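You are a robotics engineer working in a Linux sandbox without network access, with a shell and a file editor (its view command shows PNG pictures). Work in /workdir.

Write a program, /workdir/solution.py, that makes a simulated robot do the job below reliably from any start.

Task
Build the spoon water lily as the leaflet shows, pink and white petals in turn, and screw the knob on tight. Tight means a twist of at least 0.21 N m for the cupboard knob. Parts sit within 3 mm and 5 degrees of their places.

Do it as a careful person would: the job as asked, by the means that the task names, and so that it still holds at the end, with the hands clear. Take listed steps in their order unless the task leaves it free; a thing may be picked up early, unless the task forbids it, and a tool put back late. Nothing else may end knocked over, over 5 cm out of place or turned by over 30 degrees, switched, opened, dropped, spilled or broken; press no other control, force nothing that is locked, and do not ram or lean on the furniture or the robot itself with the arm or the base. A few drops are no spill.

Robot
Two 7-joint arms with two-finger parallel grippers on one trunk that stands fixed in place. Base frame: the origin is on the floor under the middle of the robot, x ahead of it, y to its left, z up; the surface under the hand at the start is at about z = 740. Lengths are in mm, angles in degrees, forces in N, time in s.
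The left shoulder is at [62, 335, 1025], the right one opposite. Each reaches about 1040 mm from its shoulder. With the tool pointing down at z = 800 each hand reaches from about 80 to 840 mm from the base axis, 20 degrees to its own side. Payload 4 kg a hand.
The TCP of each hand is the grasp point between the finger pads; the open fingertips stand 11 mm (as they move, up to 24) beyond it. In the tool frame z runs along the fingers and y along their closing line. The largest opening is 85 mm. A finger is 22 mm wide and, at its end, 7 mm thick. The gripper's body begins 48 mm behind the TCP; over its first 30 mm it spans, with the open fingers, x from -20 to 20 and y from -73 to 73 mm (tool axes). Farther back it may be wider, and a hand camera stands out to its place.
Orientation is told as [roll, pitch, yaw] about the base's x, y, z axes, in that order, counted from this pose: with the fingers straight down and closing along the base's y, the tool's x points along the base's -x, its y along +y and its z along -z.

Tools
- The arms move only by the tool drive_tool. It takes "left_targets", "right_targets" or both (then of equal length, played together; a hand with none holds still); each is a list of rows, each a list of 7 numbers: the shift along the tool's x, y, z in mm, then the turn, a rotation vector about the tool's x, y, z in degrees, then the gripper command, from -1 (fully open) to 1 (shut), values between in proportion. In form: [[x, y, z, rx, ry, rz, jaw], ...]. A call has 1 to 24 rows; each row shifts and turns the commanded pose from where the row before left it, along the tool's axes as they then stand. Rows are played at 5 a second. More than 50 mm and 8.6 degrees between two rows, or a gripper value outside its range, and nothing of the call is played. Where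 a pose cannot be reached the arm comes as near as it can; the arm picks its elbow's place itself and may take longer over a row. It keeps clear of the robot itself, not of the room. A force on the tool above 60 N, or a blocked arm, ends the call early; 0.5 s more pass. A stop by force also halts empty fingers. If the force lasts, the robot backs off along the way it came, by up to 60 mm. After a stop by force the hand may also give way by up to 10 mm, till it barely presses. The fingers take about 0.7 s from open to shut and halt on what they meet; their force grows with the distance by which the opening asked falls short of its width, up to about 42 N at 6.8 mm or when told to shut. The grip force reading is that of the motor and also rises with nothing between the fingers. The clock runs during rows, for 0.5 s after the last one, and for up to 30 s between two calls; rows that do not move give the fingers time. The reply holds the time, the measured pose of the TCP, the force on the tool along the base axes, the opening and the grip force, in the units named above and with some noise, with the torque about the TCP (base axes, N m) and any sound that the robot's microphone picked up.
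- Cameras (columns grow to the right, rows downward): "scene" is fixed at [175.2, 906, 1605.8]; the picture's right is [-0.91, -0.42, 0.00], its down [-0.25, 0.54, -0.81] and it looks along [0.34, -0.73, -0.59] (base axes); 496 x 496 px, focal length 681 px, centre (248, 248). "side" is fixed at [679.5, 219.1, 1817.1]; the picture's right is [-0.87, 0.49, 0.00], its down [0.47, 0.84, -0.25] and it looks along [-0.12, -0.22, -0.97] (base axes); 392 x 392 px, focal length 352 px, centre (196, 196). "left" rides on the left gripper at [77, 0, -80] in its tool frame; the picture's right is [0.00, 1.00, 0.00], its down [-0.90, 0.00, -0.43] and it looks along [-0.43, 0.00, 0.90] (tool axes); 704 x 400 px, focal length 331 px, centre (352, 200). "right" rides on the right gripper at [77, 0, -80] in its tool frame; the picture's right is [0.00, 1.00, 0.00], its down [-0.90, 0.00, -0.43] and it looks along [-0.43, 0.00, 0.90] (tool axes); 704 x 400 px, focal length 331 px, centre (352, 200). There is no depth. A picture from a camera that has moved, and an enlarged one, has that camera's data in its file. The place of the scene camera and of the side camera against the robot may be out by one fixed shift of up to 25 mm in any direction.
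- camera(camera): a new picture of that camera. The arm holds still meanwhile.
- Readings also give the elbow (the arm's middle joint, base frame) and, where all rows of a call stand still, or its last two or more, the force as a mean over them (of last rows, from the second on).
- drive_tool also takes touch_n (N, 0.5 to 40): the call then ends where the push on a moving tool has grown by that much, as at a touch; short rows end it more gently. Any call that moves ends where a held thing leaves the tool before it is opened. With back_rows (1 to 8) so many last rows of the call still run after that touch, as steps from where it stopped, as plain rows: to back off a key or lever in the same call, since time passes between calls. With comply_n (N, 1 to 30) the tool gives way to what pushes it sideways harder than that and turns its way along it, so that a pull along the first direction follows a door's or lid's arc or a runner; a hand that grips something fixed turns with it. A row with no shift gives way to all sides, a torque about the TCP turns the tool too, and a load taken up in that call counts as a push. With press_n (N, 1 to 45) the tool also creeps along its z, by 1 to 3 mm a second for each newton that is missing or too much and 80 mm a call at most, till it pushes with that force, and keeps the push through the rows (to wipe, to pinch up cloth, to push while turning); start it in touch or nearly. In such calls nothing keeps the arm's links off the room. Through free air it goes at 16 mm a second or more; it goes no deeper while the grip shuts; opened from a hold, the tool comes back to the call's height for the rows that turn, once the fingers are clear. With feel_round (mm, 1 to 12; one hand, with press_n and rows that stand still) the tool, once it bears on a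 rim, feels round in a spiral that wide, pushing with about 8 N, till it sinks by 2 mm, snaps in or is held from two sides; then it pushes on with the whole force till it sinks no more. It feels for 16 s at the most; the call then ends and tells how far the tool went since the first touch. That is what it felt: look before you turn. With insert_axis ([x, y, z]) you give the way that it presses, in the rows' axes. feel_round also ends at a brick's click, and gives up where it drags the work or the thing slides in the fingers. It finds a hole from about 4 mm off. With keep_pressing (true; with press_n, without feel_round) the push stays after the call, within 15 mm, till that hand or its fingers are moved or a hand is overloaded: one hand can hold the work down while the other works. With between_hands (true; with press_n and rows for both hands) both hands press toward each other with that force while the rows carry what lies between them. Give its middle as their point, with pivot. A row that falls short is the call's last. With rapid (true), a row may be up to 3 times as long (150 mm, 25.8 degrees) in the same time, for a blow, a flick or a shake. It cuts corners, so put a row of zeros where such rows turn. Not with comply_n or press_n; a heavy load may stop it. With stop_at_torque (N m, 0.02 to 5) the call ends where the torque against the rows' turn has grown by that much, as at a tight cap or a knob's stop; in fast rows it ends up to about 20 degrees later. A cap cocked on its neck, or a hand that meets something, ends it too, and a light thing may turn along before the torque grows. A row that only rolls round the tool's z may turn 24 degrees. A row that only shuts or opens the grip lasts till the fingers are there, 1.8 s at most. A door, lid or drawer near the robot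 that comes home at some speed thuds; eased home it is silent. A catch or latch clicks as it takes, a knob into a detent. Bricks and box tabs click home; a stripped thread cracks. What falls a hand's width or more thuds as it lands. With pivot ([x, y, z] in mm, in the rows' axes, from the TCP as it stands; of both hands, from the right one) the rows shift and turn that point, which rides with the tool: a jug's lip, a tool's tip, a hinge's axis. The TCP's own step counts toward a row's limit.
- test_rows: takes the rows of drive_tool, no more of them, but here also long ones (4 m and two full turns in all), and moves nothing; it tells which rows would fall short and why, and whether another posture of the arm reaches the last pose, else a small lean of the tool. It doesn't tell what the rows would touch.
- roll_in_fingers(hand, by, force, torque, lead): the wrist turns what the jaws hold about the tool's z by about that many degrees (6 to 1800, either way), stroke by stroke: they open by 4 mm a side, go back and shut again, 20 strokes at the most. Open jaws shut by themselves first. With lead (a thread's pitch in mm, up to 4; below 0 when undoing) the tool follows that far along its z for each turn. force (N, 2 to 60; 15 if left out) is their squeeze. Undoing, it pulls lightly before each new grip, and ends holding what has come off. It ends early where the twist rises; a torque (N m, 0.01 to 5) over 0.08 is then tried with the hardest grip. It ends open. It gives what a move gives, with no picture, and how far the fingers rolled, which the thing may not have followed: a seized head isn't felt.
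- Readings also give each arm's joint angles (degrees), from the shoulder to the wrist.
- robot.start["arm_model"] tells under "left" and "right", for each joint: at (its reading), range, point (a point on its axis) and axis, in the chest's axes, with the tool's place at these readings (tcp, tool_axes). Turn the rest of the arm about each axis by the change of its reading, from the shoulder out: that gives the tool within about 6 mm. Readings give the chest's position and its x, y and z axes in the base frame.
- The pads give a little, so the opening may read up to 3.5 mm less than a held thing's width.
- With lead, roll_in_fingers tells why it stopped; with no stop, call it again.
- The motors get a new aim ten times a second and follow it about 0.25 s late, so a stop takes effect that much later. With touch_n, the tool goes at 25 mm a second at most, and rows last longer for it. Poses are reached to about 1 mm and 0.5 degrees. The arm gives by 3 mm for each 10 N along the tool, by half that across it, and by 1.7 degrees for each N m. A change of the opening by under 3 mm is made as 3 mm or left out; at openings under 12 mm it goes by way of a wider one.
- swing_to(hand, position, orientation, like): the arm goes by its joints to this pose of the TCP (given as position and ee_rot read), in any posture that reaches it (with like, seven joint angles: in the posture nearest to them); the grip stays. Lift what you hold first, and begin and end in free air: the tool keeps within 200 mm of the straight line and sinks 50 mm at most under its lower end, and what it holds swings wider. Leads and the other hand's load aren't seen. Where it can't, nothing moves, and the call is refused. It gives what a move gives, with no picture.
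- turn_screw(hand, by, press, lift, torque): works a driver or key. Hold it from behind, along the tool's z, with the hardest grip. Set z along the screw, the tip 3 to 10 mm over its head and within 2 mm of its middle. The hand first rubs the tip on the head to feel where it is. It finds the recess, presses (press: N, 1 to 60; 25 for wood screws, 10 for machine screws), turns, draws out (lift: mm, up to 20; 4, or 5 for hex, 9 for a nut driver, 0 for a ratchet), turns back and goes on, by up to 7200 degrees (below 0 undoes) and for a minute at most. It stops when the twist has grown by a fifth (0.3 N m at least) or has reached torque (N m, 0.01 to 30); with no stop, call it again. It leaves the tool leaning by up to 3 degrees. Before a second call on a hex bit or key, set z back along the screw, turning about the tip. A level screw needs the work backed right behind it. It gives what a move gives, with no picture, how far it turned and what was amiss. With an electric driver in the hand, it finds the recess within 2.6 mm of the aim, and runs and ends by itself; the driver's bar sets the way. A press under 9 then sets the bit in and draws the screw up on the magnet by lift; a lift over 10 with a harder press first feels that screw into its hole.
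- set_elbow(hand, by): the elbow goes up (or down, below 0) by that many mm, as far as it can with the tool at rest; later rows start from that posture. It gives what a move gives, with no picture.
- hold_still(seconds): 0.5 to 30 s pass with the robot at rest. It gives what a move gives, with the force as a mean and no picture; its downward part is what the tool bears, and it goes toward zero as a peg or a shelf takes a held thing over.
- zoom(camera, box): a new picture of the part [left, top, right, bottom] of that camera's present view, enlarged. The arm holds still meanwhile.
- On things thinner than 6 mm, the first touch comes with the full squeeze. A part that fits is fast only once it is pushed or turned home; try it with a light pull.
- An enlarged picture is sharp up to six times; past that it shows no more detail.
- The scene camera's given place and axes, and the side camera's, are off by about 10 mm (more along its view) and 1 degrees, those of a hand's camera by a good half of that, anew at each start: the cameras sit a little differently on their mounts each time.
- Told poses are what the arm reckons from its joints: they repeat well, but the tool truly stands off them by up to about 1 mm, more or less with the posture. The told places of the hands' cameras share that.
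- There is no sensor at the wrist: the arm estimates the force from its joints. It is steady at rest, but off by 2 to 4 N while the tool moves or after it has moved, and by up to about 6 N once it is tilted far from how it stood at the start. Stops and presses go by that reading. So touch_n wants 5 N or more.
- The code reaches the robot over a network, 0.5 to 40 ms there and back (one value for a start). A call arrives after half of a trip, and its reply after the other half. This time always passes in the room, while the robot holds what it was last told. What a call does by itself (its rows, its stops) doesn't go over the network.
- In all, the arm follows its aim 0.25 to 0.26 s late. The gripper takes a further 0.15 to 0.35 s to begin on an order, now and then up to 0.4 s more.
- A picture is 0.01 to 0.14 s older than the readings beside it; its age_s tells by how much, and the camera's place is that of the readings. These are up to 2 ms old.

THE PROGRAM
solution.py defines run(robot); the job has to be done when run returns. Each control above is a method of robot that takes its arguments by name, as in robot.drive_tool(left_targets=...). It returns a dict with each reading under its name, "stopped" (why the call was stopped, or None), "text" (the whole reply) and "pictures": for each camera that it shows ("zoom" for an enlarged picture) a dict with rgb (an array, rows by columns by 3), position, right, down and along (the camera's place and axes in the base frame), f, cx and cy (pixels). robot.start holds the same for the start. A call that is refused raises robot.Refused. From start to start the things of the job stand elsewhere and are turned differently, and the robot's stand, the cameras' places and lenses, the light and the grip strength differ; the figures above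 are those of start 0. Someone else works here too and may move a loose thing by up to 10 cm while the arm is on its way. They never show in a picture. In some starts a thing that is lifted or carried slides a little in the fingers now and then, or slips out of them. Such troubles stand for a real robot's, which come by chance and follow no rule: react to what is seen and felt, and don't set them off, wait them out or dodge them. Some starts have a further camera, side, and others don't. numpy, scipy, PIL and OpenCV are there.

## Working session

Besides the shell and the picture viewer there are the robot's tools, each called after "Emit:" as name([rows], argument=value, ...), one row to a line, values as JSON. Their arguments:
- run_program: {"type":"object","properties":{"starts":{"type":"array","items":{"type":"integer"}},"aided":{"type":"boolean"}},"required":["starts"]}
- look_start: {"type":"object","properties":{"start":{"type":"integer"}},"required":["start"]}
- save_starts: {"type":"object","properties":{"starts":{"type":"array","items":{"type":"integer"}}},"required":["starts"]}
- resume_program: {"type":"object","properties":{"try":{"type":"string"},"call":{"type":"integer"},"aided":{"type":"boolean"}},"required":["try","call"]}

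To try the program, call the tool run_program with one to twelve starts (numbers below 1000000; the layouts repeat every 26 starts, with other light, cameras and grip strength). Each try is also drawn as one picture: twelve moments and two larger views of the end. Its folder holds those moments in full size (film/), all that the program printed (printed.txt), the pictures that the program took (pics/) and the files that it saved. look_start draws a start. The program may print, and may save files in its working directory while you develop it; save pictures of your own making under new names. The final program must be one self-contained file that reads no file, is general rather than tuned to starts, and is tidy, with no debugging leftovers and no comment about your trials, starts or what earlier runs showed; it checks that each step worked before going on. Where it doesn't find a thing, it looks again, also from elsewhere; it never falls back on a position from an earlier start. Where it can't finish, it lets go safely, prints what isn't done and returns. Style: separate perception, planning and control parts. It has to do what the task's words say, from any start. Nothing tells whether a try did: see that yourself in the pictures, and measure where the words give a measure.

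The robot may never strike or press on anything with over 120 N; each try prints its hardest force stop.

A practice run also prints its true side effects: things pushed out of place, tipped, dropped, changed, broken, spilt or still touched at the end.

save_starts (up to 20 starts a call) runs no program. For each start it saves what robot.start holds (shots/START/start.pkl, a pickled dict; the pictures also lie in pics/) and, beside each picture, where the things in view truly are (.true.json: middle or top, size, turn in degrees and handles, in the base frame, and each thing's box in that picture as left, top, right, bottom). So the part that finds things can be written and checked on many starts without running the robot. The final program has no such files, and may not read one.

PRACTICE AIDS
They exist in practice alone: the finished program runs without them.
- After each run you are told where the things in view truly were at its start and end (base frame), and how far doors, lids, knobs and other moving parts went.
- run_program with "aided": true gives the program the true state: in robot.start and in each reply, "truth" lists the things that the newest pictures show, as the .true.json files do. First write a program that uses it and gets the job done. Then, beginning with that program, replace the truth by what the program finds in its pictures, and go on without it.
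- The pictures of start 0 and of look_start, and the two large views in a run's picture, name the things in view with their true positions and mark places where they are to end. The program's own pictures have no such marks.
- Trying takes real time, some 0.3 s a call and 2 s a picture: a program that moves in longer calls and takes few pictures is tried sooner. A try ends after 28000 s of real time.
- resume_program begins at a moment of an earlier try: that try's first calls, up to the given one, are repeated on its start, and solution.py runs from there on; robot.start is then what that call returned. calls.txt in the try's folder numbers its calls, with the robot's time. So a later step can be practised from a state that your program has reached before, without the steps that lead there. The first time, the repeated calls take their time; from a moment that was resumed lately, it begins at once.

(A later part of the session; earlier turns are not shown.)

```bash
cd /workdir; cat src/d_world.py src/e_arm.py; sed -n 1,300p src/f_plan.py
```

```text
# ======================================================================================
# Perception: what is known of the table
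# ======================================================================================

class World:
    """The loose things, the lily as far as it is built, and what else stands in the way."""

    def __init__(self):
        self.fixed, self.loose, self.lily, self.ground = [], [], [], Ground()
        self.held = None        # the thing in the fingers, in the tool's frame
        self.vanished = []      # things that a new look did not find at their places
        self.moved = collections.defaultdict(lambda: np.zeros(3))       # how far the hands have moved each kind

    @property
    def things(self):
        return self.fixed + self.loose + self.lily

    @property
    def crown(self):
        """The topmost of the parts on the rod."""
        return [thing for thing in self.lily if "spoon" not in thing.kind][-1]

    def others(self, *things):
        return [thing for thing in self.things if thing not in things]

    def lying(self, *kinds):
        return [thing for thing in self.loose if thing.kind in kinds]

    def built(self, *kinds):
        return [thing for thing in self.lily if thing.kind in kinds]

    def forget(self, thing):
        self.loose = [other for other in self.loose if other is not thing]

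    def missing(self):
        known = [thing.kind for thing in [*self.things, self.held] if thing]
        return [kind for kind, looks in LOOKS.items() if known.count(kind) < looks.count]

    def survey(self, views):
        """Takes in views that cover the whole table."""
        self.fixed = find_leaflet(views) or self.fixed
        self.review(views)
        self.ground.measure(views, self.things)

    def review(self, views):
        """Follows the things in new views: forgets those that have left, and adds those newly seen."""
        if self.lily and self.seen_at(self.crown, views) is None:
            self.follow_lily(views)
        for thing in list(self.loose):
            pose = self.seen_at(thing, views)
            if pose is None:
                self.loose.remove(thing)
                self.vanished.append(thing)
            elif gap_between(thing, pose) > 4:
                thing.pose = settled(thing.kind, pose)
        kinds = self.missing()
        if kinds:
            found = [(thing, view) for view in views for thing, view in sightings(view, kinds, self.things)
                     if not self.may_deceive(thing)]
            for thing in merged(found, views, self.things):
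                self.loose.append(thing)
                self.ground.explain(thing)

    def may_deceive(self, thing):
        """Whether a doubtful sighting is at a place where such sightings have come to nothing."""
        return thing.score < SURE and sum(other.kind == thing.kind and np.linalg.norm(other.centre - thing.centre) < 60
                                          for other in self.vanished) > 2

    def seen_at(self, thing, views):
        """A thing's pose as far as the views tell, or None if it is no longer at its place."""
        others = as_obstacles(self.others(thing))
        views = [view for view in views if view.shows(thing.points, others).mean() > 0.8]
        if not views:
            return thing.pose
        fit = fit_solid(thing.solid, thing.pose, views, lying_slack(thing, 1.5), (2, 1.2, 0.9), others, 2.0)
        return fit.pose if fit.score > 0.4 and gap_between(thing, fit.pose) < 7 else None

    def follow_lily(self, views, load=()):
        """Looks for the lily round its last place; returns whether it is found."""
        crown = self.crown
        spots = [spot for spot, _ in TopView(views, crown.centre[2]).spot(crown.kind)
                 if np.linalg.norm(spot - crown.centre) < 140]
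        guesses = [shift(spot - crown.centre) @ crown.pose @ turn(Z, angle - LOOKS[crown.kind].turns[-1] / 2)
                   for spot in spots[:3] for angle in LOOKS[crown.kind].turns]
        fit = best_fit(crown.solid, [crown.pose, *guesses], views, lying_slack(crown, 4), (5, 2, 1.2, 0.8),
                       [*as_obstacles(self.others(*self.lily)), *load])
        if fit.score > FOUND:
            self.move_lily(crown, fit.pose)
        return fit.score > FOUND

    def move_lily(self, part, pose):
        """The lily follows one of its parts to a new place; a hub's petals also turn with it."""
        turned = pose @ inverse(part.pose)
        moved = shift((pose - part.pose)[:3, 3])
        for thing in self.lily:
            rides = thing is part or ("spoon" in thing.kind and hub_for(thing.kind) == part.kind)
            thing.pose = (turned if rides else moved) @ thing.pose


# ======================================================================================
# Planning: the arms' postures
# ======================================================================================

class Arm:
    """The kinematics of one arm, for many postures at once."""

    ELBOW_TWISTS = (0.0, -15.0, 15.0, -30.0, 30.0, -50.0, 50.0)
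    MARGINS = np.array([8.0, 8.0, 8.0, 5.0, 8.0, 4.0, 5.0])
    LEAST_BENDS = {1: -30.0, 3: 20.0, 5: 12.0}     # of the shoulder, the elbow and the wrist

    def __init__(self, start, hand, ground):
        self.ground, model = ground, start["arm_model"][hand]
        chest = frame(np.array(start["chest axes"]).T, start["chest position"])
        self.points, self.axes = place(chest, model["point"]), unit(np.array(model["axis"]) @ chest[:3, :3].T)
        self.tool = chest @ frame(np.array(model["tool_axes"]).T, model["tcp"])
        tool, points, axes, _ = self.forward(-np.array([model["at"]]))
        self.tool, self.points, self.axes = tool[0], points[0], axes[0]
        self.low, self.high = np.array(model["range"]).T + [self.MARGINS, -self.MARGINS]
        self.low[list(self.LEAST_BENDS)] = list(self.LEAST_BENDS.values())
        self.shoulder = self.points[1]
        self.wrist = place(inverse(self.tool), self.points[5])
        self.links = np.linalg.norm(self.points[[3, 5]] - self.points[[1, 3]], axis=1)

    def forward(self, postures, joints=7):
        """Tool poses, the joints' points and axes, and the turn that the first joints make."""
        moved = np.tile(np.eye(4), (len(postures), 1, 1))
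        points, axes = [], []
        for point, axis, angles in list(zip(self.points, self.axes, np.radians(postures).T))[:joints]:
            points.append(moved[:, :3, :3] @ point + moved[:, :3, 3])
            axes.append(moved[:, :3, :3] @ axis)
            cross = np.cross(np.eye(3), axis)
            angles = angles[:, None, None]
            moved[:, :3, :3] = moved[:, :3, :3] @ (np.eye(3) + np.sin(angles) * cross
                                                   + (1 - np.cos(angles)) * cross @ cross)
            moved[:, :3, 3] = points[-1] - moved[:, :3, :3] @ point
        return moved @ self.tool, np.stack(points, 1), np.stack(axes, 1), moved

    def solve(self, poses, twists):
        """Elbow-up postures for the poses with the third joint given; NaN where there is none."""
        wrists = poses[:, :3, :3] @ self.wrist + poses[:, :3, 3]
        reach = wrists - self.shoulder
        upper, fore = self.links
        bend = np.arccos(np.clip(((reach ** 2).sum(1) - upper ** 2 - fore ** 2) / (2 * upper * fore), -1, 0.98))
        lean = (np.arctan2(np.hypot(reach[:, 0], reach[:, 1]), reach[:, 2])
                - np.arctan2(fore * np.sin(bend), upper + fore * np.cos(bend)))
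        signs = np.sign(self.axes[:, 2])
        postures = np.zeros((len(poses), 7))
        postures[:, [0, 1, 3]] = np.degrees([signs[0] * np.arctan2(reach[:, 1], reach[:, 0]), lean, bend]).T
        postures[:, 2] = twists
        for _ in range(7):
            _, points, axes, moved = self.forward(postures, 4)
            wrist = moved[:, :3, :3] @ self.points[5] + moved[:, :3, 3]
            slopes = np.cross(axes, wrist[:, None] - points)[:, [0, 1, 3]]
            steps = np.linalg.solve(slopes @ slopes.transpose(0, 2, 1) + 25 * np.eye(3),
                                    slopes @ (wrists - wrist)[..., None])[..., 0]
            postures[:, [0, 1, 3]] += np.degrees(np.clip(steps, -0.4, 0.4))
        rest = moved[:, :3, :3].transpose(0, 2, 1) @ poses[:, :3, :3] @ self.tool[:3, :3].T
        postures[:, 4] = signs[4] * np.degrees(np.arctan2(rest[:, 1, 2], rest[:, 0, 2]))
        postures[:, 5] = np.degrees(np.arccos(np.clip(rest[:, 2, 2], -1, 1)))
        postures[:, 6] = signs[6] * np.degrees(np.arctan2(rest[:, 2, 1], -rest[:, 2, 0]))
        good = (np.linalg.norm(wrists - wrist, axis=1) < 1) & (self.room(postures) > 0).all(1)
        return np.where(good[:, None], postures, np.nan)

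    def room(self, postures):
        return np.minimum(postures - self.low, self.high - postures)

    def wall_room(self, postures):
        """How far the forearm's axis is from what may hang on the walls."""
        joints = self.forward(postures, 6)[1]
        return self.ground.room_by_walls(np.linspace(joints[:, 3], joints[:, 5], 4)).min(0)

    def strain(self, postures):
        """It grows toward the joints' limits, with the elbow's twist and near the walls."""
        strain = (np.maximum(1 - self.room(postures) / 15, 0) ** 2).sum(1) + np.abs(postures[:, 2]) / 50
        valid = np.isfinite(strain)
        strain[valid] += (np.maximum(110 - self.wall_room(postures[valid]), 0) / 18) ** 2
        return strain

    def postures_along(self, paths):
        """For each short path of tool poses, the easiest postures that follow it, and their strain."""
        paths = np.array(paths)
        count, length, twists = len(paths), paths.shape[1], len(self.ELBOW_TWISTS)
        found = self.solve(np.repeat(paths, twists, axis=0).reshape(-1, 4, 4),
                           np.tile(np.repeat(self.ELBOW_TWISTS, length), count)).reshape(count, twists, length, 7)
        strain = self.strain(found.reshape(-1, 7)).reshape(found.shape[:3]).max(2)
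        jumps = np.abs(np.diff(found, axis=2)).max((2, 3), initial=0)
        strain = np.where(jumps < 60, np.nan_to_num(strain, nan=np.inf), np.inf)
        best = strain.argmin(1)
        return found[np.arange(count), best], strain[np.arange(count), best]


# ======================================================================================
# Planning: room for the hand
# ======================================================================================

def surface_points(piece, spacing):
    points = [piece.points]
    for a, b, c in piece.points[ConvexHull(piece.points).simplices]:
        count = int(np.linalg.norm([a - b, b - c, c - a], axis=1).max() / spacing) + 1
        u, v = np.nonzero(np.add.outer(range(count + 1), range(count + 1)) <= count)
        points.append(a + np.outer(u / count, b - a) + np.outer(v / count, c - a))
    points = np.vstack(points)
    return points[np.unique((points / spacing).round(), axis=0, return_index=True)[1]]


@functools.cache
def hand_points(opening, coarse=False):
    """Points all over the hand; they lie closest at the fingertips."""
    points = []
    for piece in fingers_solid(opening).pieces + HAND_BODY.pieces:
        spacing = 20.0 if coarse else np.interp(piece.middle[2], [-200, -40, 0], [10, 6, 2.5])
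        points += [piece.points, surface_points(piece, spacing)]
    return np.vstack(points).astype(np.float32)


def forearm_points(joints):
    """Points under the forearm, for each set of joint places."""
    axis = np.linspace(joints[:, 3], joints[:, 5], 4, axis=1)
    return (axis[:, :, None] + corners([-30, 30], [-30, 30], [-40])).reshape(len(joints), -1, 3)


MAP = Grid(*ROOM, 1.0)


@functools.lru_cache(maxsize=200)
def relief(kind, pose):
    """The height of a thing over the cells that it covers: a window of the map for each piece."""
    pose, windows = np.reshape(pose, (4, 4)), []
    for piece in SHAPES[kind].pieces:
        points = place(pose, piece.points)
        first, last = MAP.cells(points.min(0)), MAP.cells(points.max(0)) + 1
        cells = Grid(MAP.low + first, MAP.low + last, 1.0).points(0.0)
        planes = piece.planes @ inverse(pose)
        upward = np.where(np.abs(planes[:, 2]) < 1e-6, 1e-6, planes[:, 2])
        levels = -(cells @ planes[:, :3].T + planes[:, 3]) / upward
        top, bottom = levels[..., upward > 0].min(2), levels[..., upward < 0].max(2)
        windows.append((tuple(map(slice, first, last)), np.where(top > bottom, top - TABLE, 0)))
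    return windows


class Heights:
    """How high things stand over each cell of the table. A hand that is clear of these heights
    can go straight up."""

    NONE, TIGHT, FAIR, ROOMY, WIDE = (0, -0.5), (1, 0.8), (3, 2.0), (7, 4.0), (30, 20.0)  # margins: aside, above
    CROWDING = ((ROOMY, 0.0), (FAIR, 0.4), (TIGHT, 1.2), (NONE, 8.0))

    def __init__(self, ground, things):
        self.top = cv2.resize(ground.heights, MAP.shape[::-1], interpolation=cv2.INTER_NEAREST)
        for thing in things:
            for window, heights in relief(thing.kind, tuple(thing.pose.flat)):
                np.maximum(self.top[window], heights, out=self.top[window])
        self.grown = {}

    def with_margin(self, margin):
        if margin not in self.grown:
            sideways, upward = margin
            shape = cv2.MORPH_ELLIPSE if 1 < sideways < 5 else cv2.MORPH_RECT
            top = cv2.dilate(self.top, cv2.getStructuringElement(shape, (2 * sideways + 1,) * 2))
            self.grown[margin] = TABLE + np.where(top > 0, top + upward, 1.0)
        return self.grown[margin]

    def room(self):
        """How far each cell is from anything that stands on the table."""
        return cv2.distanceTransform((self.top == 0).astype(np.uint8), cv2.DIST_L2, 5)

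    def clears(self, points, margin):
        """Whether all points along the last but one axis are free."""
        cells = MAP.cells(points)
        return (points[..., 2] > self.with_margin(margin)[cells[..., 0], cells[..., 1]]).all(-1)

    def crowding(self, tools, points):
        """For each tool pose: 0 with room to spare, more with less room, and inf with none."""
        costs = []
        for tool in np.asarray(tools, np.float32):
            placed = points @ tool[:3, :3].T + tool[:3, 3]
            costs.append(next((cost for margin, cost in self.CROWDING if self.clears(placed, margin)), np.inf))
        return np.array(costs, float)


# ======================================================================================
# Planning: ways to hold the parts, and their seats
# ======================================================================================

@dataclass(eq=False)
class Grasp:
    tool: np.ndarray            # in the thing's frame
    width: float
    opening: float              # on the way in
    cost: float
    firm: bool = True           # good for building the part in
    axial: bool = False         # the fingers slide on along their own length, not from above

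    def backed(self, tool, distance):
        return tool @ shift(0, 0, -distance) if self.axial else raised(tool, distance)


def pinch(point, width, pitch, past, roll=0.0):
    """Both tool poses that close along y with the fingertips some way past a point."""
    lean = shift(point) @ turn(X, roll) @ turn(Y, pitch)
    return [lean @ turn(Z, side) @ TOOL_DOWN @ shift(0, 0, past - fingertip(width)) for side in (0, 180)]


def spoon_grasps(spoon):
    """By the stem for the slot; only to move a spoon, also askew, by the bend, the tang or the bowl."""
    width, (length, breadth) = spoon.width, spoon.bowl_size
    usual, opening, grasps = 0.85 * width - 1, width + 8, []
    for along, pitch, roll in itertools.product(usual + np.array([-2, 0, 1.5, 3.5, 6]), range(-60, 61, 5),
                                                (0, -15, 15, -30, 30)):
        firm = roll == 0 and -30 <= pitch <= 45
        if firm or (along == usual and pitch % 10 == 0):
            cost = abs(pitch - 5) / 50 + abs(along - usual) / 15 + abs(roll) / 12
            grasps += [Grasp(tool, width, opening, cost, firm)
                       for tool in pinch(place(spoon.stem, along * X), width, pitch, 3.5 + abs(roll) / 9, roll)]
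    for along, pitch, roll in itertools.product((-8, -5, 0), range(-70, 61, 10), (0, -20, 20)):
        grasps += [Grasp(tool, width, opening, 0.4 + abs(pitch) / 100 + abs(roll) / 12 + (along < -6), False)
                   for tool in pinch(place(spoon.stem, along * X), width, pitch, 5.5 - along / 3 + abs(roll) / 9, roll)]
    for pitch in range(130, 300, 5):
        grasps += [Grasp(tool, width, opening, 0.5, False) for tool in pinch(8 * Z, width, pitch, 4.0)]
    pads = surface_points(Convex(corners([-11, 11], [-width, width], fingertip(width) - np.array([0, 40]))), 2.0)
    grasps = [grasp for grasp in grasps if spoon.pieces[-1].distance(place(grasp.tool, pads)).min() > -0.3]
    for pitch in range(-45, 30, 10):
        grasps += [Grasp(tool, breadth, breadth + 8, 2.5 + abs(pitch + 15) / 30, False)
                   for tool in pinch(place(spoon.bowl, -0.06 * length * X), breadth, pitch, 5.0)]
    return grasps


def round_grasps(width, depth, turns, firm_lean=30):
    """Across a round part, with the lowest corner of the pads at about that depth."""
    grasps = []
    for angle, lean in itertools.product(turns, range(-40, 41, 10)):
        aside = np.clip(lean / 4, -6, 6)
        point = (depth + (11 - abs(aside)) * abs(np.sin(np.radians(lean)))) * Z
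        tool = turn(Z, angle) @ pinch(point, width, lean, 0.0)[0] @ shift(aside, 0, 0)
        grasps.append(Grasp(tool, width, width + 12, abs(lean) / 40, abs(lean) <= firm_lean))
    return grasps


def righting_grasps(width, height, turns):
    """Across a round part from any side, to set it upright again."""
    return [Grasp(turn(Z, angle) @ pinch(height * Z, width, lean, past)[0] @ shift(aside, 0, 0), width,
                  min(width + 12, WIDEST), 1 + abs(wrap(lean)) / 40 + abs(aside) / 16 - past / 10, False)
            for angle, lean, past, aside in itertools.product(turns, range(48, 314, 5), (2, 6), (-8, 0, 8))]


def rod_grasps():
    """As low as the parts on the rod allow."""
    return [Grasp(turn(Z, angle) @ pinch(height * Z, 6, lean, 0.0)[0], 6.0, 18.0, height / 50 + abs(lean) / 40, False)
            for angle, height, lean in itertools.product(range(0, 360, 30), (51, 62, 75, 101, 104), (0, -10, 10))]


def rack_grasps(length):
    return [Grasp(turn(Z, 90) @ tool, 80.0, WIDEST, abs(along) / 100 + abs(lean) / 30, False)
            for along, lean in itertools.product(np.linspace(12 - length / 2, length / 2 - 12, 9), (0, -20, 20))
            for tool in pinch([along, 0, 10], 80, lean, 0.0)]


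def tin_grasps():
    """By the sloping wall."""
    return [Grasp(turn(Z, angle) @ shift(50.4, 0, 9.0) @ turn(Y, 33.0) @ TOOL_DOWN @ turn(Z, side)
                  @ shift(0, 0, -fingertip(9)), 4.0, 12.0, 0.0, axial=True)
            for angle in range(0, 360, 18) for side in (-90, 90)]


@functools.cache
def grasps_of(kind):
    if "spoon" in kind:
        return spoon_grasps(SHAPES[kind])
    around, lobes = range(0, 360, 30), range(0, 360, 45)
    return {"tin": tin_grasps,
            "large hub": lambda: round_grasps(30, 23, around, 20) + righting_grasps(76, 10, around),
            "small hub": lambda: round_grasps(24, 29, around) + righting_grasps(56, 10, around),
            "disc": lambda: round_grasps(52, 4.5, around, 20) + righting_grasps(52, 6, around),
            "knob": lambda: round_grasps(31, 10, lobes, 0) + righting_grasps(31, 15.5, lobes),
            "stand": rod_grasps,
            "long rack": lambda: rack_grasps(230),
            "short rack": lambda: rack_grasps(146)}[kind]()


def firm_grasps(kind):
    return [grasp for grasp in grasps_of(kind) if grasp.firm]


def pushers(thing, way, level):
    """Ways to set the shut fingers down behind a spoon's bowl or bend, at a height over the table.
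    Their leading edge must be too low to ride over what it meets."""
    tips = corners([-11, 11], [-7, 7], [fingertip(0)])
    leans = np.vstack([np.zeros(3), *(ring(angle, 0, 8) for angle in (9, 18, 36, 52))])
    across, grasps = np.cross(Z, way), []
    for aim, aside in itertools.product([thing.centre, place(thing.pose, thing.solid.bend * Z)], (0, -7, 7)):
        points = thing.points[thing.points[:, 2] > TABLE + level + 1] - (aim + aside * across) * [1, 1, 0]
        points = points[np.abs(points @ across) < 13]
        if not len(points):
            continue
        first = (points @ way).min()
        met = points[points @ way < first + 10, 2].max()
        for lean, yaw in itertools.product(leans, range(0, 360, 90)):
            tool = turn(lean) @ turn(Z, heading(way) + yaw) @ TOOL_DOWN
            foot = place(tool, tips)
            spot = aim + (aside - (foot @ across).mean()) * across + (first - 6 - (foot @ way).max()) * way
            tool[:3, 3] = *spot[:2], TABLE + level - foot[:, 2].min()
            if place(tool, tips)[np.argsort(foot @ way)[2:], 2].max() < met - 2:
                cost = np.linalg.norm(lean) / 30 + abs(aside) / 12 + (0.3 if yaw % 180 == 0 else 0)
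                grasps.append(Grasp(inverse(thing.pose) @ tool, 0.0, 0.0, cost, False))
    return grasps


@dataclass(eq=False)
class Seat:
    """Where a part is to end; it comes straight down to there from some height."""
    pose: np.ndarray
    rise: float
    entry: float = 0.0          # the height at which it begins to go in
    base: Thing = None          # the thing that takes it
    slot: int = None
    cost: float = 0.0


STEPS = (["stand"], ["tin"], ["large hub"], ["pink spoon", "white spoon"], ["small hub"], ["teaspoon"],
         ["disc"], ["knob"])
PARTS = sum(STEPS, [])
SPOONS = [kind for kind in PARTS if "spoon" in kind]
STACK = {"tin": 22.0, "large hub": 24.0, "small hub": 56.0, "disc": 89.7, "knob": 109.0}
KNOB_TRAVEL, KNOB_LEAD = 6.0, 1.0
SLOT_DEPTHS = {"large hub": 16.0, "small hub": 14.3}


def slot_seat(hub, slot):
    depth = SLOT_DEPTHS[hub.kind]
    return Seat(hub.pose @ hub.solid.slots[slot] @ shift(0, 0, -depth), 40.0, depth, hub, slot)


def slot_of(spoon, hub):
    return int(np.argmin([np.linalg.norm((hub.pose @ slot - spoon.pose)[:3, 3]) for slot in hub.solid.slots]))


def seats_for(kind, world):
    """The places in the lily that may take a part now."""
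    if "spoon" in kind:
        hub, = world.built(hub_for(kind))
        taken = {slot_of(spoon, hub): spoon.kind for spoon in world.lily
                 if "spoon" in spoon.kind and hub_for(spoon.kind) == hub.kind}
        return [slot_seat(hub, slot) for slot in range(len(hub.solid.slots)) if slot not in taken and (
            kind == "teaspoon" or all(((slot - other) % 2 == 0) == (kind == its) for other, its in taken.items()))]
    stand, = world.built("stand")
    first = 0.0
    if kind == "small hub":
        hub, = world.built("large hub")
        first = heading((hub.pose @ hub.solid.slots[slot_of(world.built("white spoon")[0], hub)])[:, 0])
    entry = ROD_TOP - STACK[kind]
    return [Seat(shift(stand.pose[:3, 3] + STACK[kind] * Z) @ turn(Z, first + angle), entry + 12, entry, stand)
            for angle in range(0, 360, 30)]


# ======================================================================================
# Planning: which hand takes which part, and where it puts it
# ======================================================================================

PARKED = {"left": np.array([300.0, 380, 960]), "right": np.array([300.0, -380, 960])}
LILY_PULLS = np.vstack([ring(length, 0, 12) for length in (25, 45, 70, 100, 130)])


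@dataclass
class Pick:
    hand: str
    thing: Thing
    grasp: Grasp
    seats: list                 # where the thing is wanted
    direct: bool                # or else it is first put down somewhere better
    cost: float
    pull: np.ndarray = None     # if given, the thing is not lifted but dragged by this much


class Planner:
    """Costs are small numbers for easy moves, and inf for what can't be done."""

    STEEPEST = 64.0             # the tool's greatest lean
    RACK_PLAY = 32.0            # how far a rack may be moved in all
    WORKABLE, PUSH, DETOUR, SHOVE = 3.0, 4.5, 6.0, 6.0

    def __init__(self, world, arms):
        self.world, self.arms = world, arms
        self.failures = {hand: [] for hand in arms}     # tool poses at which something went wrong
        self.lily_costs = {}

    def heights(self, *without):
        return Heights(self.world.ground, self.world.others(*without))
```

```bash
cd /workdir; sed -n 300,600p src/f_plan.py; cat src/f_route.py
```

```text
    def final_heights(self, *without):
        """The same, with the lily as large as it will be."""
        finished = [Thing("finished lily", thing.pose) for thing in self.world.things if thing.kind == "stand"]
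        return Heights(self.world.ground, self.world.others(*without) + finished)

    def lasting_heights(self):
        """The same, without the lily and its parts."""
        return self.heights(*self.world.lily, *self.world.lying(*PARTS))

    def reach(self, hand, paths, heights):
        """Postures along short paths of the tool, and their strain."""
        arm = self.arms[hand]
        postures, strain = arm.postures_along(paths)
        joints = arm.forward(np.nan_to_num(postures[:, -1]))[1]
        ends = np.stack([joints[:, 5], np.asarray(paths)[:, -1, :3, 3]], 1)
        other = PARKED["left" if hand == "right" else "right"]
        free = (heights.clears(forearm_points(joints), Heights.WIDE)
                & (np.linalg.norm((ends - other)[..., :2], axis=2) > 230).all(1))
        return postures, np.where(free, strain, np.inf)

    def descents(self, tools, openings, rise, heights, hands=None):
        """The cost, for each hand and tool pose, of coming straight down to it."""
        tools, openings = np.asarray(tools), np.broadcast_to(openings, len(tools))
        costs = np.full((len(self.arms), len(tools)), np.inf)
        upright = np.flatnonzero(-tools[:, 2, 2] > np.cos(np.radians(self.STEEPEST)))
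        paths = np.stack([shift(0, 0, rise) @ tools, tools], 1)
        for row, hand in enumerate(self.arms):
            if len(upright) and hand in (hands or self.arms):
                costs[row, upright] = self.reach(hand, paths[upright], heights)[1]
            for failure in self.failures[hand]:
                gaps = (tools - failure) / [1, 1, 1, 40]
                costs[row] += (np.linalg.norm(gaps, axis=(1, 2)) < 0.4) + (np.linalg.norm(gaps[..., 3], axis=1) < 0.6)
        for k in np.flatnonzero(np.isfinite(costs).any(0)):
            lean = angle_between(tools[k, :3, 2], -Z)
            costs[:, k] += heights.crowding([tools[k]], hand_points(round(openings[k])))[0] + (lean / 70) ** 4
        return costs

    def pick_costs(self, thing, grasps, heights):
        """By hand and grasp."""
        pose = settled(thing.kind, thing.pose)
        tools, openings = [pose @ grasp.tool for grasp in grasps], [grasp.opening for grasp in grasps]
        return self.descents(tools, openings, 35.0, heights) + [grasp.cost for grasp in grasps]

    def seat_costs(self, kind, grasps, seats, heights, hands=None):
        """By hand, grasp and seat."""
        tools = [seat.pose @ grasp.tool for grasp in grasps for seat in seats]
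        openings = np.repeat([grasp.width for grasp in grasps], len(seats))
        costs = self.descents(tools, openings, seats[0].rise, heights, hands)
        return costs.reshape(len(self.arms), len(grasps), len(seats)) + [seat.cost for seat in seats]

    def best_seat(self, hand, load, width, seats):
        """The easiest of these seats for a thing as it is held, if it can be brought to any."""
        costs = self.seat_costs(load.kind, [Grasp(inverse(load.pose), width, width, 0.0)], seats, self.heights(), [hand])
        return seats[costs.min(0).argmin()] if np.isfinite(costs.min()) else None

    def pick_cost(self, hand, thing, grasp):
        return self.pick_costs(thing, [grasp], self.heights(thing))[list(self.arms).index(hand), 0]

    def lily_cost(self, pull=np.zeros(3)):
        """The cost of the hardest place for a petal, if the lily were moved by so much."""
        stand = shift(pull) @ self.world.lily[0].pose
        cell = tuple((stand[:2, 3] / 6).round())
        if cell not in self.lily_costs:
            heights, grasps, self.lily_costs[cell] = self.lasting_heights(), firm_grasps("teaspoon"), np.inf
            if heights.clears(place(stand, ring(112, 55)), Heights.FAIR):
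                hubs = [raised(stand, STACK["small hub"]) @ turn(Z, angle) for angle in range(0, 360, 15)]
                seats = [slot_seat(Thing("small hub", hub), 0) for hub in hubs]
                costs = self.seat_costs("teaspoon", grasps, seats, heights).min(0)
                self.lily_costs[cell] = (costs.T + [grasp.cost for grasp in grasps]).min(1).max()
        return self.lily_costs[cell]

    def stand_pick(self):
        """The next move to get the lily to where the hands can work all round it; None if it is there,
        or can't be brought there."""
        if self.lily_cost() < self.WORKABLE:
            return None
        pulls = [pull for pull in LILY_PULLS if pull[0] < 1 and self.lily_cost(pull) < self.WORKABLE]
        return self.lily_move(sorted(pulls, key=lambda pull: self.lily_cost(pull) + np.linalg.norm(pull) / 60), 0.0)

    def lily_move(self, pulls, cost, spared=None):
        """The first of these moves of the lily that can be made, or the clearing of its way; or None."""
        stand, lasting = self.world.lily[0], self.lasting_heights()
        outline = place(stand.pose, np.vstack([ring(60, 2, 90), ring(105, 46, 60)]))
        for pull in pulls:
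            swept = (outline + np.linspace(8 * unit(pull), pull, 8)[:, None]).reshape(-1, 3)
            if lasting.clears(swept, Heights.TIGHT) and self.lily_cost(pull) < max(self.WORKABLE, self.lily_cost()):
                blocking = [thing for thing in self.world.lying(*PARTS) if thing is not spared
                            and not Heights(self.world.ground, [thing]).clears(swept, Heights.FAIR)]
                pick = (self.detour(blocking[0], [], False) if blocking
                        else self.drag_by(stand, grasps_of("stand"), pull, cost, self.world.lily))
                if pick:
                    return pick
        return None

    def clearing_pick(self):
        """A way to move a part aside that the petals would hem in; or None."""
        for thing in self.world.lying(*PARTS):
            if np.linalg.norm(thing.middle - self.world.lily[0].middle) < 200:
                now, then = (self.pick_costs(thing, firm_grasps(thing.kind), heights(thing)).min()
                             for heights in (self.heights, self.final_heights))
                pick = (then > now + 0.8 or then > 3) and self.detour(thing, [])
                if pick:
                    return pick
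        return None

    def next_pick(self, kinds, busy):
        """The best part of these kinds to take next, so that the later ones can be placed as well."""
        things = self.world.lying(*kinds)
        grasps = firm_grasps(kinds[0])
        allowed = {kind: seats_for(kind, self.world) for kind in kinds}
        seats = list({(seat.slot if seat.slot is not None else seat): seat
                      for kind in kinds for seat in allowed[kind]}.values())
        placing = self.seat_costs(kinds[0], grasps, seats, self.heights())
        change = np.array([0.0 if hand == busy else 0.3 for hand in self.arms])[:, None]
        totals = np.array([(self.pick_costs(thing, grasps, self.heights(thing)) + change)[..., None] + placing
                           for thing in things])
        direct = totals.min((1, 2))
        costs = np.minimum(direct, np.minimum(placing.min((0, 1)), 100) + self.DETOUR)
        pairs = self.assignment(things, seats, allowed, costs)
        for row, column in sorted(pairs, key=lambda pair: costs[pair]):
            if direct[row, column] == costs[row, column]:
                hand, grasp = np.unravel_index(totals[row, ..., column].argmin(), placing.shape[:2])
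                return Pick(list(self.arms)[hand], things[row], grasps[grasp], [seats[column]], True, costs[row, column])
            wanted = [seats[column]] if seats[column].slot is not None else seats
            pick = self.detour(things[row], wanted)
            if pick:
                return pick
        return None

    @staticmethod
    def assignment(things, seats, allowed, costs):
        """Pairs of a part and a seat. Petals of two colours may begin at the even or the odd slots."""
        options = []
        for parity in (0, 1):
            fitting = np.array([[seat.slot is None or (
                seat.slot in [other.slot for other in allowed[thing.kind]]
                and (len(allowed) == 1 or (seat.slot % 2 == parity) == (thing.kind == "pink spoon")))
                for seat in seats] for thing in things])
            table = np.where(fitting, costs, 1e4)
            pairs = list(zip(*linear_sum_assignment(table)))
            options.append((sum(table[pair] for pair in pairs), [pair for pair in pairs if fitting[pair]]))
        return min(options)[1]

    def free_spots(self, radius, heights, count=4):
        """Bare places of the table that both hands reach well."""
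        room = heights.room[::10, ::10]
        points = Grid(*ROOM, 10.0).points(TABLE) - [4.5, 4.5, 0]
        merit = np.minimum(room, radius + 60) - 0.2 * np.linalg.norm(points[..., :2] - [480, 0], axis=2)
        merit[(room < radius + 10) | (self.world.ground.inset(points) < 130)] = -np.inf
        spots = []
        while len(spots) < count and np.isfinite(merit.max()):
            spots.append(points[np.unravel_index(merit.argmax(), merit.shape)])
            merit[np.linalg.norm(points - spots[-1], axis=2) < 110] = -np.inf
        return spots

    def rests(self, kind, tips, grasps, wanted, moved):
        """Ways to put a part down, with what it then costs to bring it to a wanted seat by one of the grasps.
        Let go with any of the tips, it comes to lie with the first one."""
        placing = np.zeros((len(self.arms), len(grasps)))
        if wanted:
            placing = self.seat_costs(kind, grasps, wanted, self.heights(moved)).min(2)
        useful = np.unique(np.argsort(placing + [grasp.cost for grasp in grasps], axis=1)[:, :12])
        heights, seats = self.final_heights(moved), []
        for spot, angle in itertools.product(self.free_spots(SHAPES[kind].radius, heights), range(0, 360, 45)):
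            poses = [turn(Z, angle) @ tip for tip in tips]
            poses = [shift(*(spot - place(pose, SHAPES[kind].middle))[:2], -height_over_table(kind, pose)) @ pose
                     for pose in poses]
            picking = self.pick_costs(Thing(kind, poses[0]), [grasps[k] for k in useful], heights)
            cost = (picking + placing[:, useful]).min()
            seats += [Seat(pose, 35.0, cost=cost + angle_between(pose[:3, 2], poses[0][:3, 2]) / 20) for pose in poses]
        return seats

    def resting_seats(self, kind, wanted, moved=None):
        """First the ways to lay a part down upright. Then for a spoon upside down and ready to be turned over,
        and for a round part so askew that it falls upright, or a knob onto its side."""
        def pitched(*pitches):
            return [turn(Y, pitch) for pitch in pitches]

        tips = pitched(25, 5, 50, 72, 88) if "spoon" in kind else pitched(0)
        upright = self.rests(kind, tips, firm_grasps(kind), wanted, moved)
        yield upright
        if "spoon" in kind:
            from_behind = [grasp for grasp in grasps_of(kind) if (turn(Y, 193.5) @ grasp.tool)[2, 2] < -0.55]
            yield self.rests(kind, pitched(193.5, 170, 215), from_behind, upright[3:80:5] + upright[4:80:5], moved)
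        else:
            spins = range(0, 360, 45 if kind == "knob" else 30)
            tips += [tip @ turn(Z, spin) for tip in pitched(20, 45, 56, 61, 66, 72) for spin in spins]
            yield self.rests(kind, tips, firm_grasps(kind), wanted, moved)

    def detour(self, thing, wanted, may_shove=True):
        """The best way to move a part that can't be brought to its seat as it lies; or None."""
        grasps = grasps_of(thing.kind)
        picking = self.pick_costs(thing, grasps, self.heights(thing))
        picks = self.relays(thing, picking, wanted)
        hemmed_in = not picks or (picking - [grasp.cost for grasp in grasps]).min() > 2
        if "spoon" in thing.kind and (hemmed_in or picking.min() > 1.5):
            picks += self.pushes(thing)
        if hemmed_in and may_shove and all(pick.cost > self.SHOVE for pick in picks):
            picks += self.shoves(thing)
        return min(picks, key=lambda pick: pick.cost, default=None)

    def shoves(self, thing):
        """Ways to move a neighbour away from a part that it hems in: the lily, a rack or another part."""
        def gap(group, pull=np.zeros(3)):
            cells = MAP.cells(thing.points[::3] - pull)
            return rooms[group][cells[:, 0], cells[:, 1]].min()

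        groups = [tuple(self.world.lily)] + [(other,) for other in self.world.loose if other is not thing]
        rooms = {group: Heights(Ground(), group).room for group in groups
                 if np.linalg.norm(group[0].middle - thing.middle) < 230}
        picks = []
        for group in (group for group in rooms if gap(group) < 45):
            other, freed = group[0], self.pick_costs(thing, grasps_of(thing.kind), self.heights(thing, *group)).min()
            cost = self.SHOVE + min(freed, 6) / 2
            if other.kind == "stand":
                away = [pull for pull in LILY_PULLS if gap(group, pull) > gap(group) + 15]
                away.sort(key=lambda pull: 0.2 * np.linalg.norm(pull) - min(gap(group, pull), 60))
                pick = self.lily_move(away, cost - 2, thing)
            elif "rack" in other.kind:
                away = [pull for pull in ring(25, 0, 12) if gap(group, pull) > gap(group) + 12]
                pick = self.rack_move(other, sorted(away, key=lambda pull: -gap(group, pull)), cost - 1)
            else:
                pick = self.detour(other, [], False)
            picks += [replace(pick, cost=max(pick.cost, cost))] if pick else []
        return picks

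    def rack_move(self, rack, pulls, cost):
        """The first of these small moves of a rack that can be made; or None."""
        others = self.heights(rack, *self.world.lying(*SPOONS), *self.world.lily[1:])
        outline = place(rack.pose, surface_points(rack.solid.pieces[0], 8.0) * [1, 1, 0] + 2 * Z)
        allowed = (pull for pull in pulls if np.linalg.norm(self.world.moved[rack.kind] + pull) < self.RACK_PLAY
                   and others.clears(outline + pull, Heights.TIGHT))
        return next(filter(None, (self.drag_by(rack, grasps_of(rack.kind), pull, cost) for pull in allowed)), None)

    def relays(self, thing, picking, wanted):
        """For each hand the best way to take a part and put it down better."""
        grasps, heights, picks = grasps_of(thing.kind), self.heights(thing), []
        for rests in self.resting_seats(thing.kind, wanted, thing) if np.isfinite(picking.min()) else []:
            for row, hand in enumerate(self.arms):
                best = [k for k in np.argsort(picking[row]) if np.isfinite(picking[row, k])]
                for some in (best[first:first + 10] for first in range(0, len(best), 10)):
                    placing = self.seat_costs(thing.kind, [grasps[k] for k in some], rests, heights, [hand])
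                    costs = picking[row, some] + placing[row].min(1)
                    if np.isfinite(costs.min()):
                        picks.append(Pick(hand, thing, grasps[some[costs.argmin()]], wanted, False, costs.min()))
                        break
            if picks:
                break
        return picks

    def pushes(self, thing):
        """Ways to push a spoon that is hemmed in over the table, to where it has more room."""
        def merit(pull):
            cells = MAP.cells(spine + pull)
            return (min(room[cells[:, 0], cells[:, 1]].min(), 55) - 0.1 * np.linalg.norm(pull) - 0.05 * pull[0]
                    + 0.3 * min(self.world.ground.inset(thing.centre + pull) - 130, 0))

        def is_free(pull):
            return low.clears(spine + np.linspace(10 * unit(pull), pull, 20)[:, None], Heights.NONE).all()

        bend = place(thing.pose, thing.solid.bend * Z)
        spine = np.vstack([np.linspace(bend, thing.centre + 0.3 * (thing.centre - bend), 6),
                           place(thing.pose, [2, 0, thing.solid.bend / 2])])
        spine[:, 2] = np.maximum(spine[:, 2] + 2, TABLE + 8)
        room = self.final_heights(thing).room
        low, picks = self.heights(*self.world.lying(*SPOONS), *self.world.lily[1:]), []
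        pulls = [max(filter(is_free, np.outer((30, 50, 75, 100, 130), way)), key=merit, default=0 * way)
                 for way in ring(1, 0, 32)]
        for pull in sorted(pulls, key=merit, reverse=True):
            cost = self.PUSH + (50 - merit(pull)) / 25
            if merit(pull) > merit(0 * pull) + 3 and all(cost + 0.5 < pick.cost for pick in picks):
                grasps = [grasp for level in (2.0, RACK_HEIGHT + 2) for grasp in pushers(thing, unit(pull), level)]
                picks += filter(None, [grasps and self.drag_by(thing, grasps, pull + 6 * unit(pull), cost)])
        return picks

    def drag_by(self, thing, grasps, pull, cost, riders=()):
        """The best of these grasps for one pull or push; or None."""
        heights, opening = self.heights(thing, *riders), grasps[0].opening
        tools, body = thing.pose @ np.array([grasp.tool for grasp in grasps]), hand_points(round(opening))
        crowding = self.heights(thing if opening else None).crowding(tools, body)
        for share in np.linspace(1, 0, 7):
            free = crowding < 5
            crowding[free] = np.maximum(crowding[free], heights.crowding(shift(share * pull) @ tools[free], body))
        costs = crowding + [cost + grasp.cost for grasp in grasps]
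        best = [k for k in np.argsort(costs)[:60] if crowding[k] < 5]
        if not best:
            return None
        strains = [self.descents(ends, opening, 35.0, heights) - heights.crowding(ends, body)
                   for ends in (tools[best], shift(pull) @ tools[best])]
        costs = costs[best] + np.mean(strains, axis=0)
        hand, grasp = np.unravel_index(costs.argmin(), costs.shape)
        if np.isfinite(costs.min()):
            return Pick(list(self.arms)[hand], thing, grasps[best[grasp]], [], False, costs.min(), pull)
        return None


# ======================================================================================
# Planning: ways through the free air
# ======================================================================================

def camera_pose(eye, target, top):
    """Looking from the eye at the target, with the picture's top toward that side."""
    along = unit(np.array(target, float) - eye)
    right = unit(np.cross(along, top))
    return frame(np.c_[right, np.cross(along, right), along], eye)


def looking_down(point, height, yaw, aside=0.0, up=15.0):
    """The tool's pose with its camera straight over a point, which shows off the picture's middle."""
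    return shift(point + height * Z) @ turn(Z, yaw) @ turn(X, 180 - up) @ turn(Y, aside) @ inverse(CAMERA_MOUNT)


class Router:
    """Ways for one hand. Its body is given by points in the tool's frame, a held thing's included."""

    CRUISE = TABLE + 135
    LIFT = np.array([0, -1.0, 0, 0, 0, 0, 0])
    FOLD = np.array([0, -1.0, 0, 1.5, 0, -0.5, 0])
    LONGEST_SWING = np.array([45, 45, 45, 45, 45, 45, 150])

    def __init__(self, arm, body, heights):
        self.arm, self.body, self.heights = arm, body, heights

    def line_is_free(self, first, last, margin):
        count = int(np.linalg.norm((last - first)[:3, 3]) / 8) + 1
        return all(self.heights.clears(place(blend(first, last, k / count), self.body), margin)
                   for k in range(1, count + 1))

    def overhead(self, path):
        """The pose at cruising height that leads straight to a path, and the posture there; or None."""
        tool = path[0]
        rise = max(self.CRUISE - place(tool, self.body)[:, 2].min(), 0)
        inward = unit((self.arm.shoulder - tool[:3, 3]) * [1, 1, 0])
        tops = [shift(share * rise * (Z + slant * inward)) @ tool
                for share, slant in ((1, 0), (1, 0.2), (1, 0.5), (0.6, 0), (0.6, 0.5), (0.3, 0))]
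        postures, strain = self.arm.postures_along([[top, *path] for top in tops])
        for k in np.argsort(strain + 0.5 * np.arange(len(tops))):
            if np.isfinite(strain[k]) and (k == 0 or self.line_is_free(tool, tops[k], Heights.TIGHT)):
                return tops[k], postures[k, 0]
        return None

    def swing_is_free(self, postures, margin):
        between = np.vstack([np.linspace(a, b, int(np.abs(b - a).max() / 2) + 2)
                             for a, b in zip(postures, postures[1:])])
        tools, joints, _, _ = self.arm.forward(between)
        bodies = self.body @ tools[:, :3, :3].transpose(0, 2, 1) + tools[:, None, :3, 3]
        points = np.hstack([bodies, forearm_points(joints)])
        if margin == Heights.NONE:
            points = points[:, self.heights.clears(points[0, :, None], margin)]
        floor, room = min(self.CRUISE, *bodies[[0, -1], :, 2].min(1)) - 12, self.arm.wall_room(between)
        return (bodies[..., 2].min() > floor and room.min() > min(room[0], room[-1], 95) - 25 + margin[0] / 2
                and self.heights.clears(points, margin).all())

    def swings(self, first, last):
        """The postures through which the arm gets from one posture to another; or None."""
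        plain = [[]] + [[first + size * way, last + size * way]
                        for size in (6, 12, 20, 30) for way in (self.LIFT, self.FOLD)]
        chance = np.random.default_rng(0)
        odd = [[first + chance.uniform() * (last - first) + size * chance.normal(size=7)]
               for size in np.linspace(5, 40, 500)]
        for margin, detour in itertools.chain(itertools.product((Heights.WIDE, Heights.ROOMY, Heights.NONE), plain),
                                              itertools.product((Heights.ROOMY, Heights.NONE), odd)):
            postures = [first, *detour, last]
            if all((self.arm.room(posture) > -4).all() for posture in detour) and self.swing_is_free(postures, margin):
                return [posture for a, b in zip(postures, postures[1:])
                        for posture in np.linspace(a, b, int((np.abs(b - a) / self.LONGEST_SWING).max()) + 2)[1:]]
        return None

    def ranked(self, tools, posture, costs=0.0):
        """Of some poses in the free air those that the arm reaches, the best first, weighing in the way there."""
        postures, strain = self.arm.postures_along(np.array(tools)[:, None])
        costs = costs + strain / 3 + np.nan_to_num(np.abs(postures[:, 0] - posture).max(1)) / 400
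        return (tools[k] for k in np.argsort(costs)
                if np.isfinite(costs[k]) and self.heights.clears(place(tools[k], self.body), Heights.ROOMY))
```

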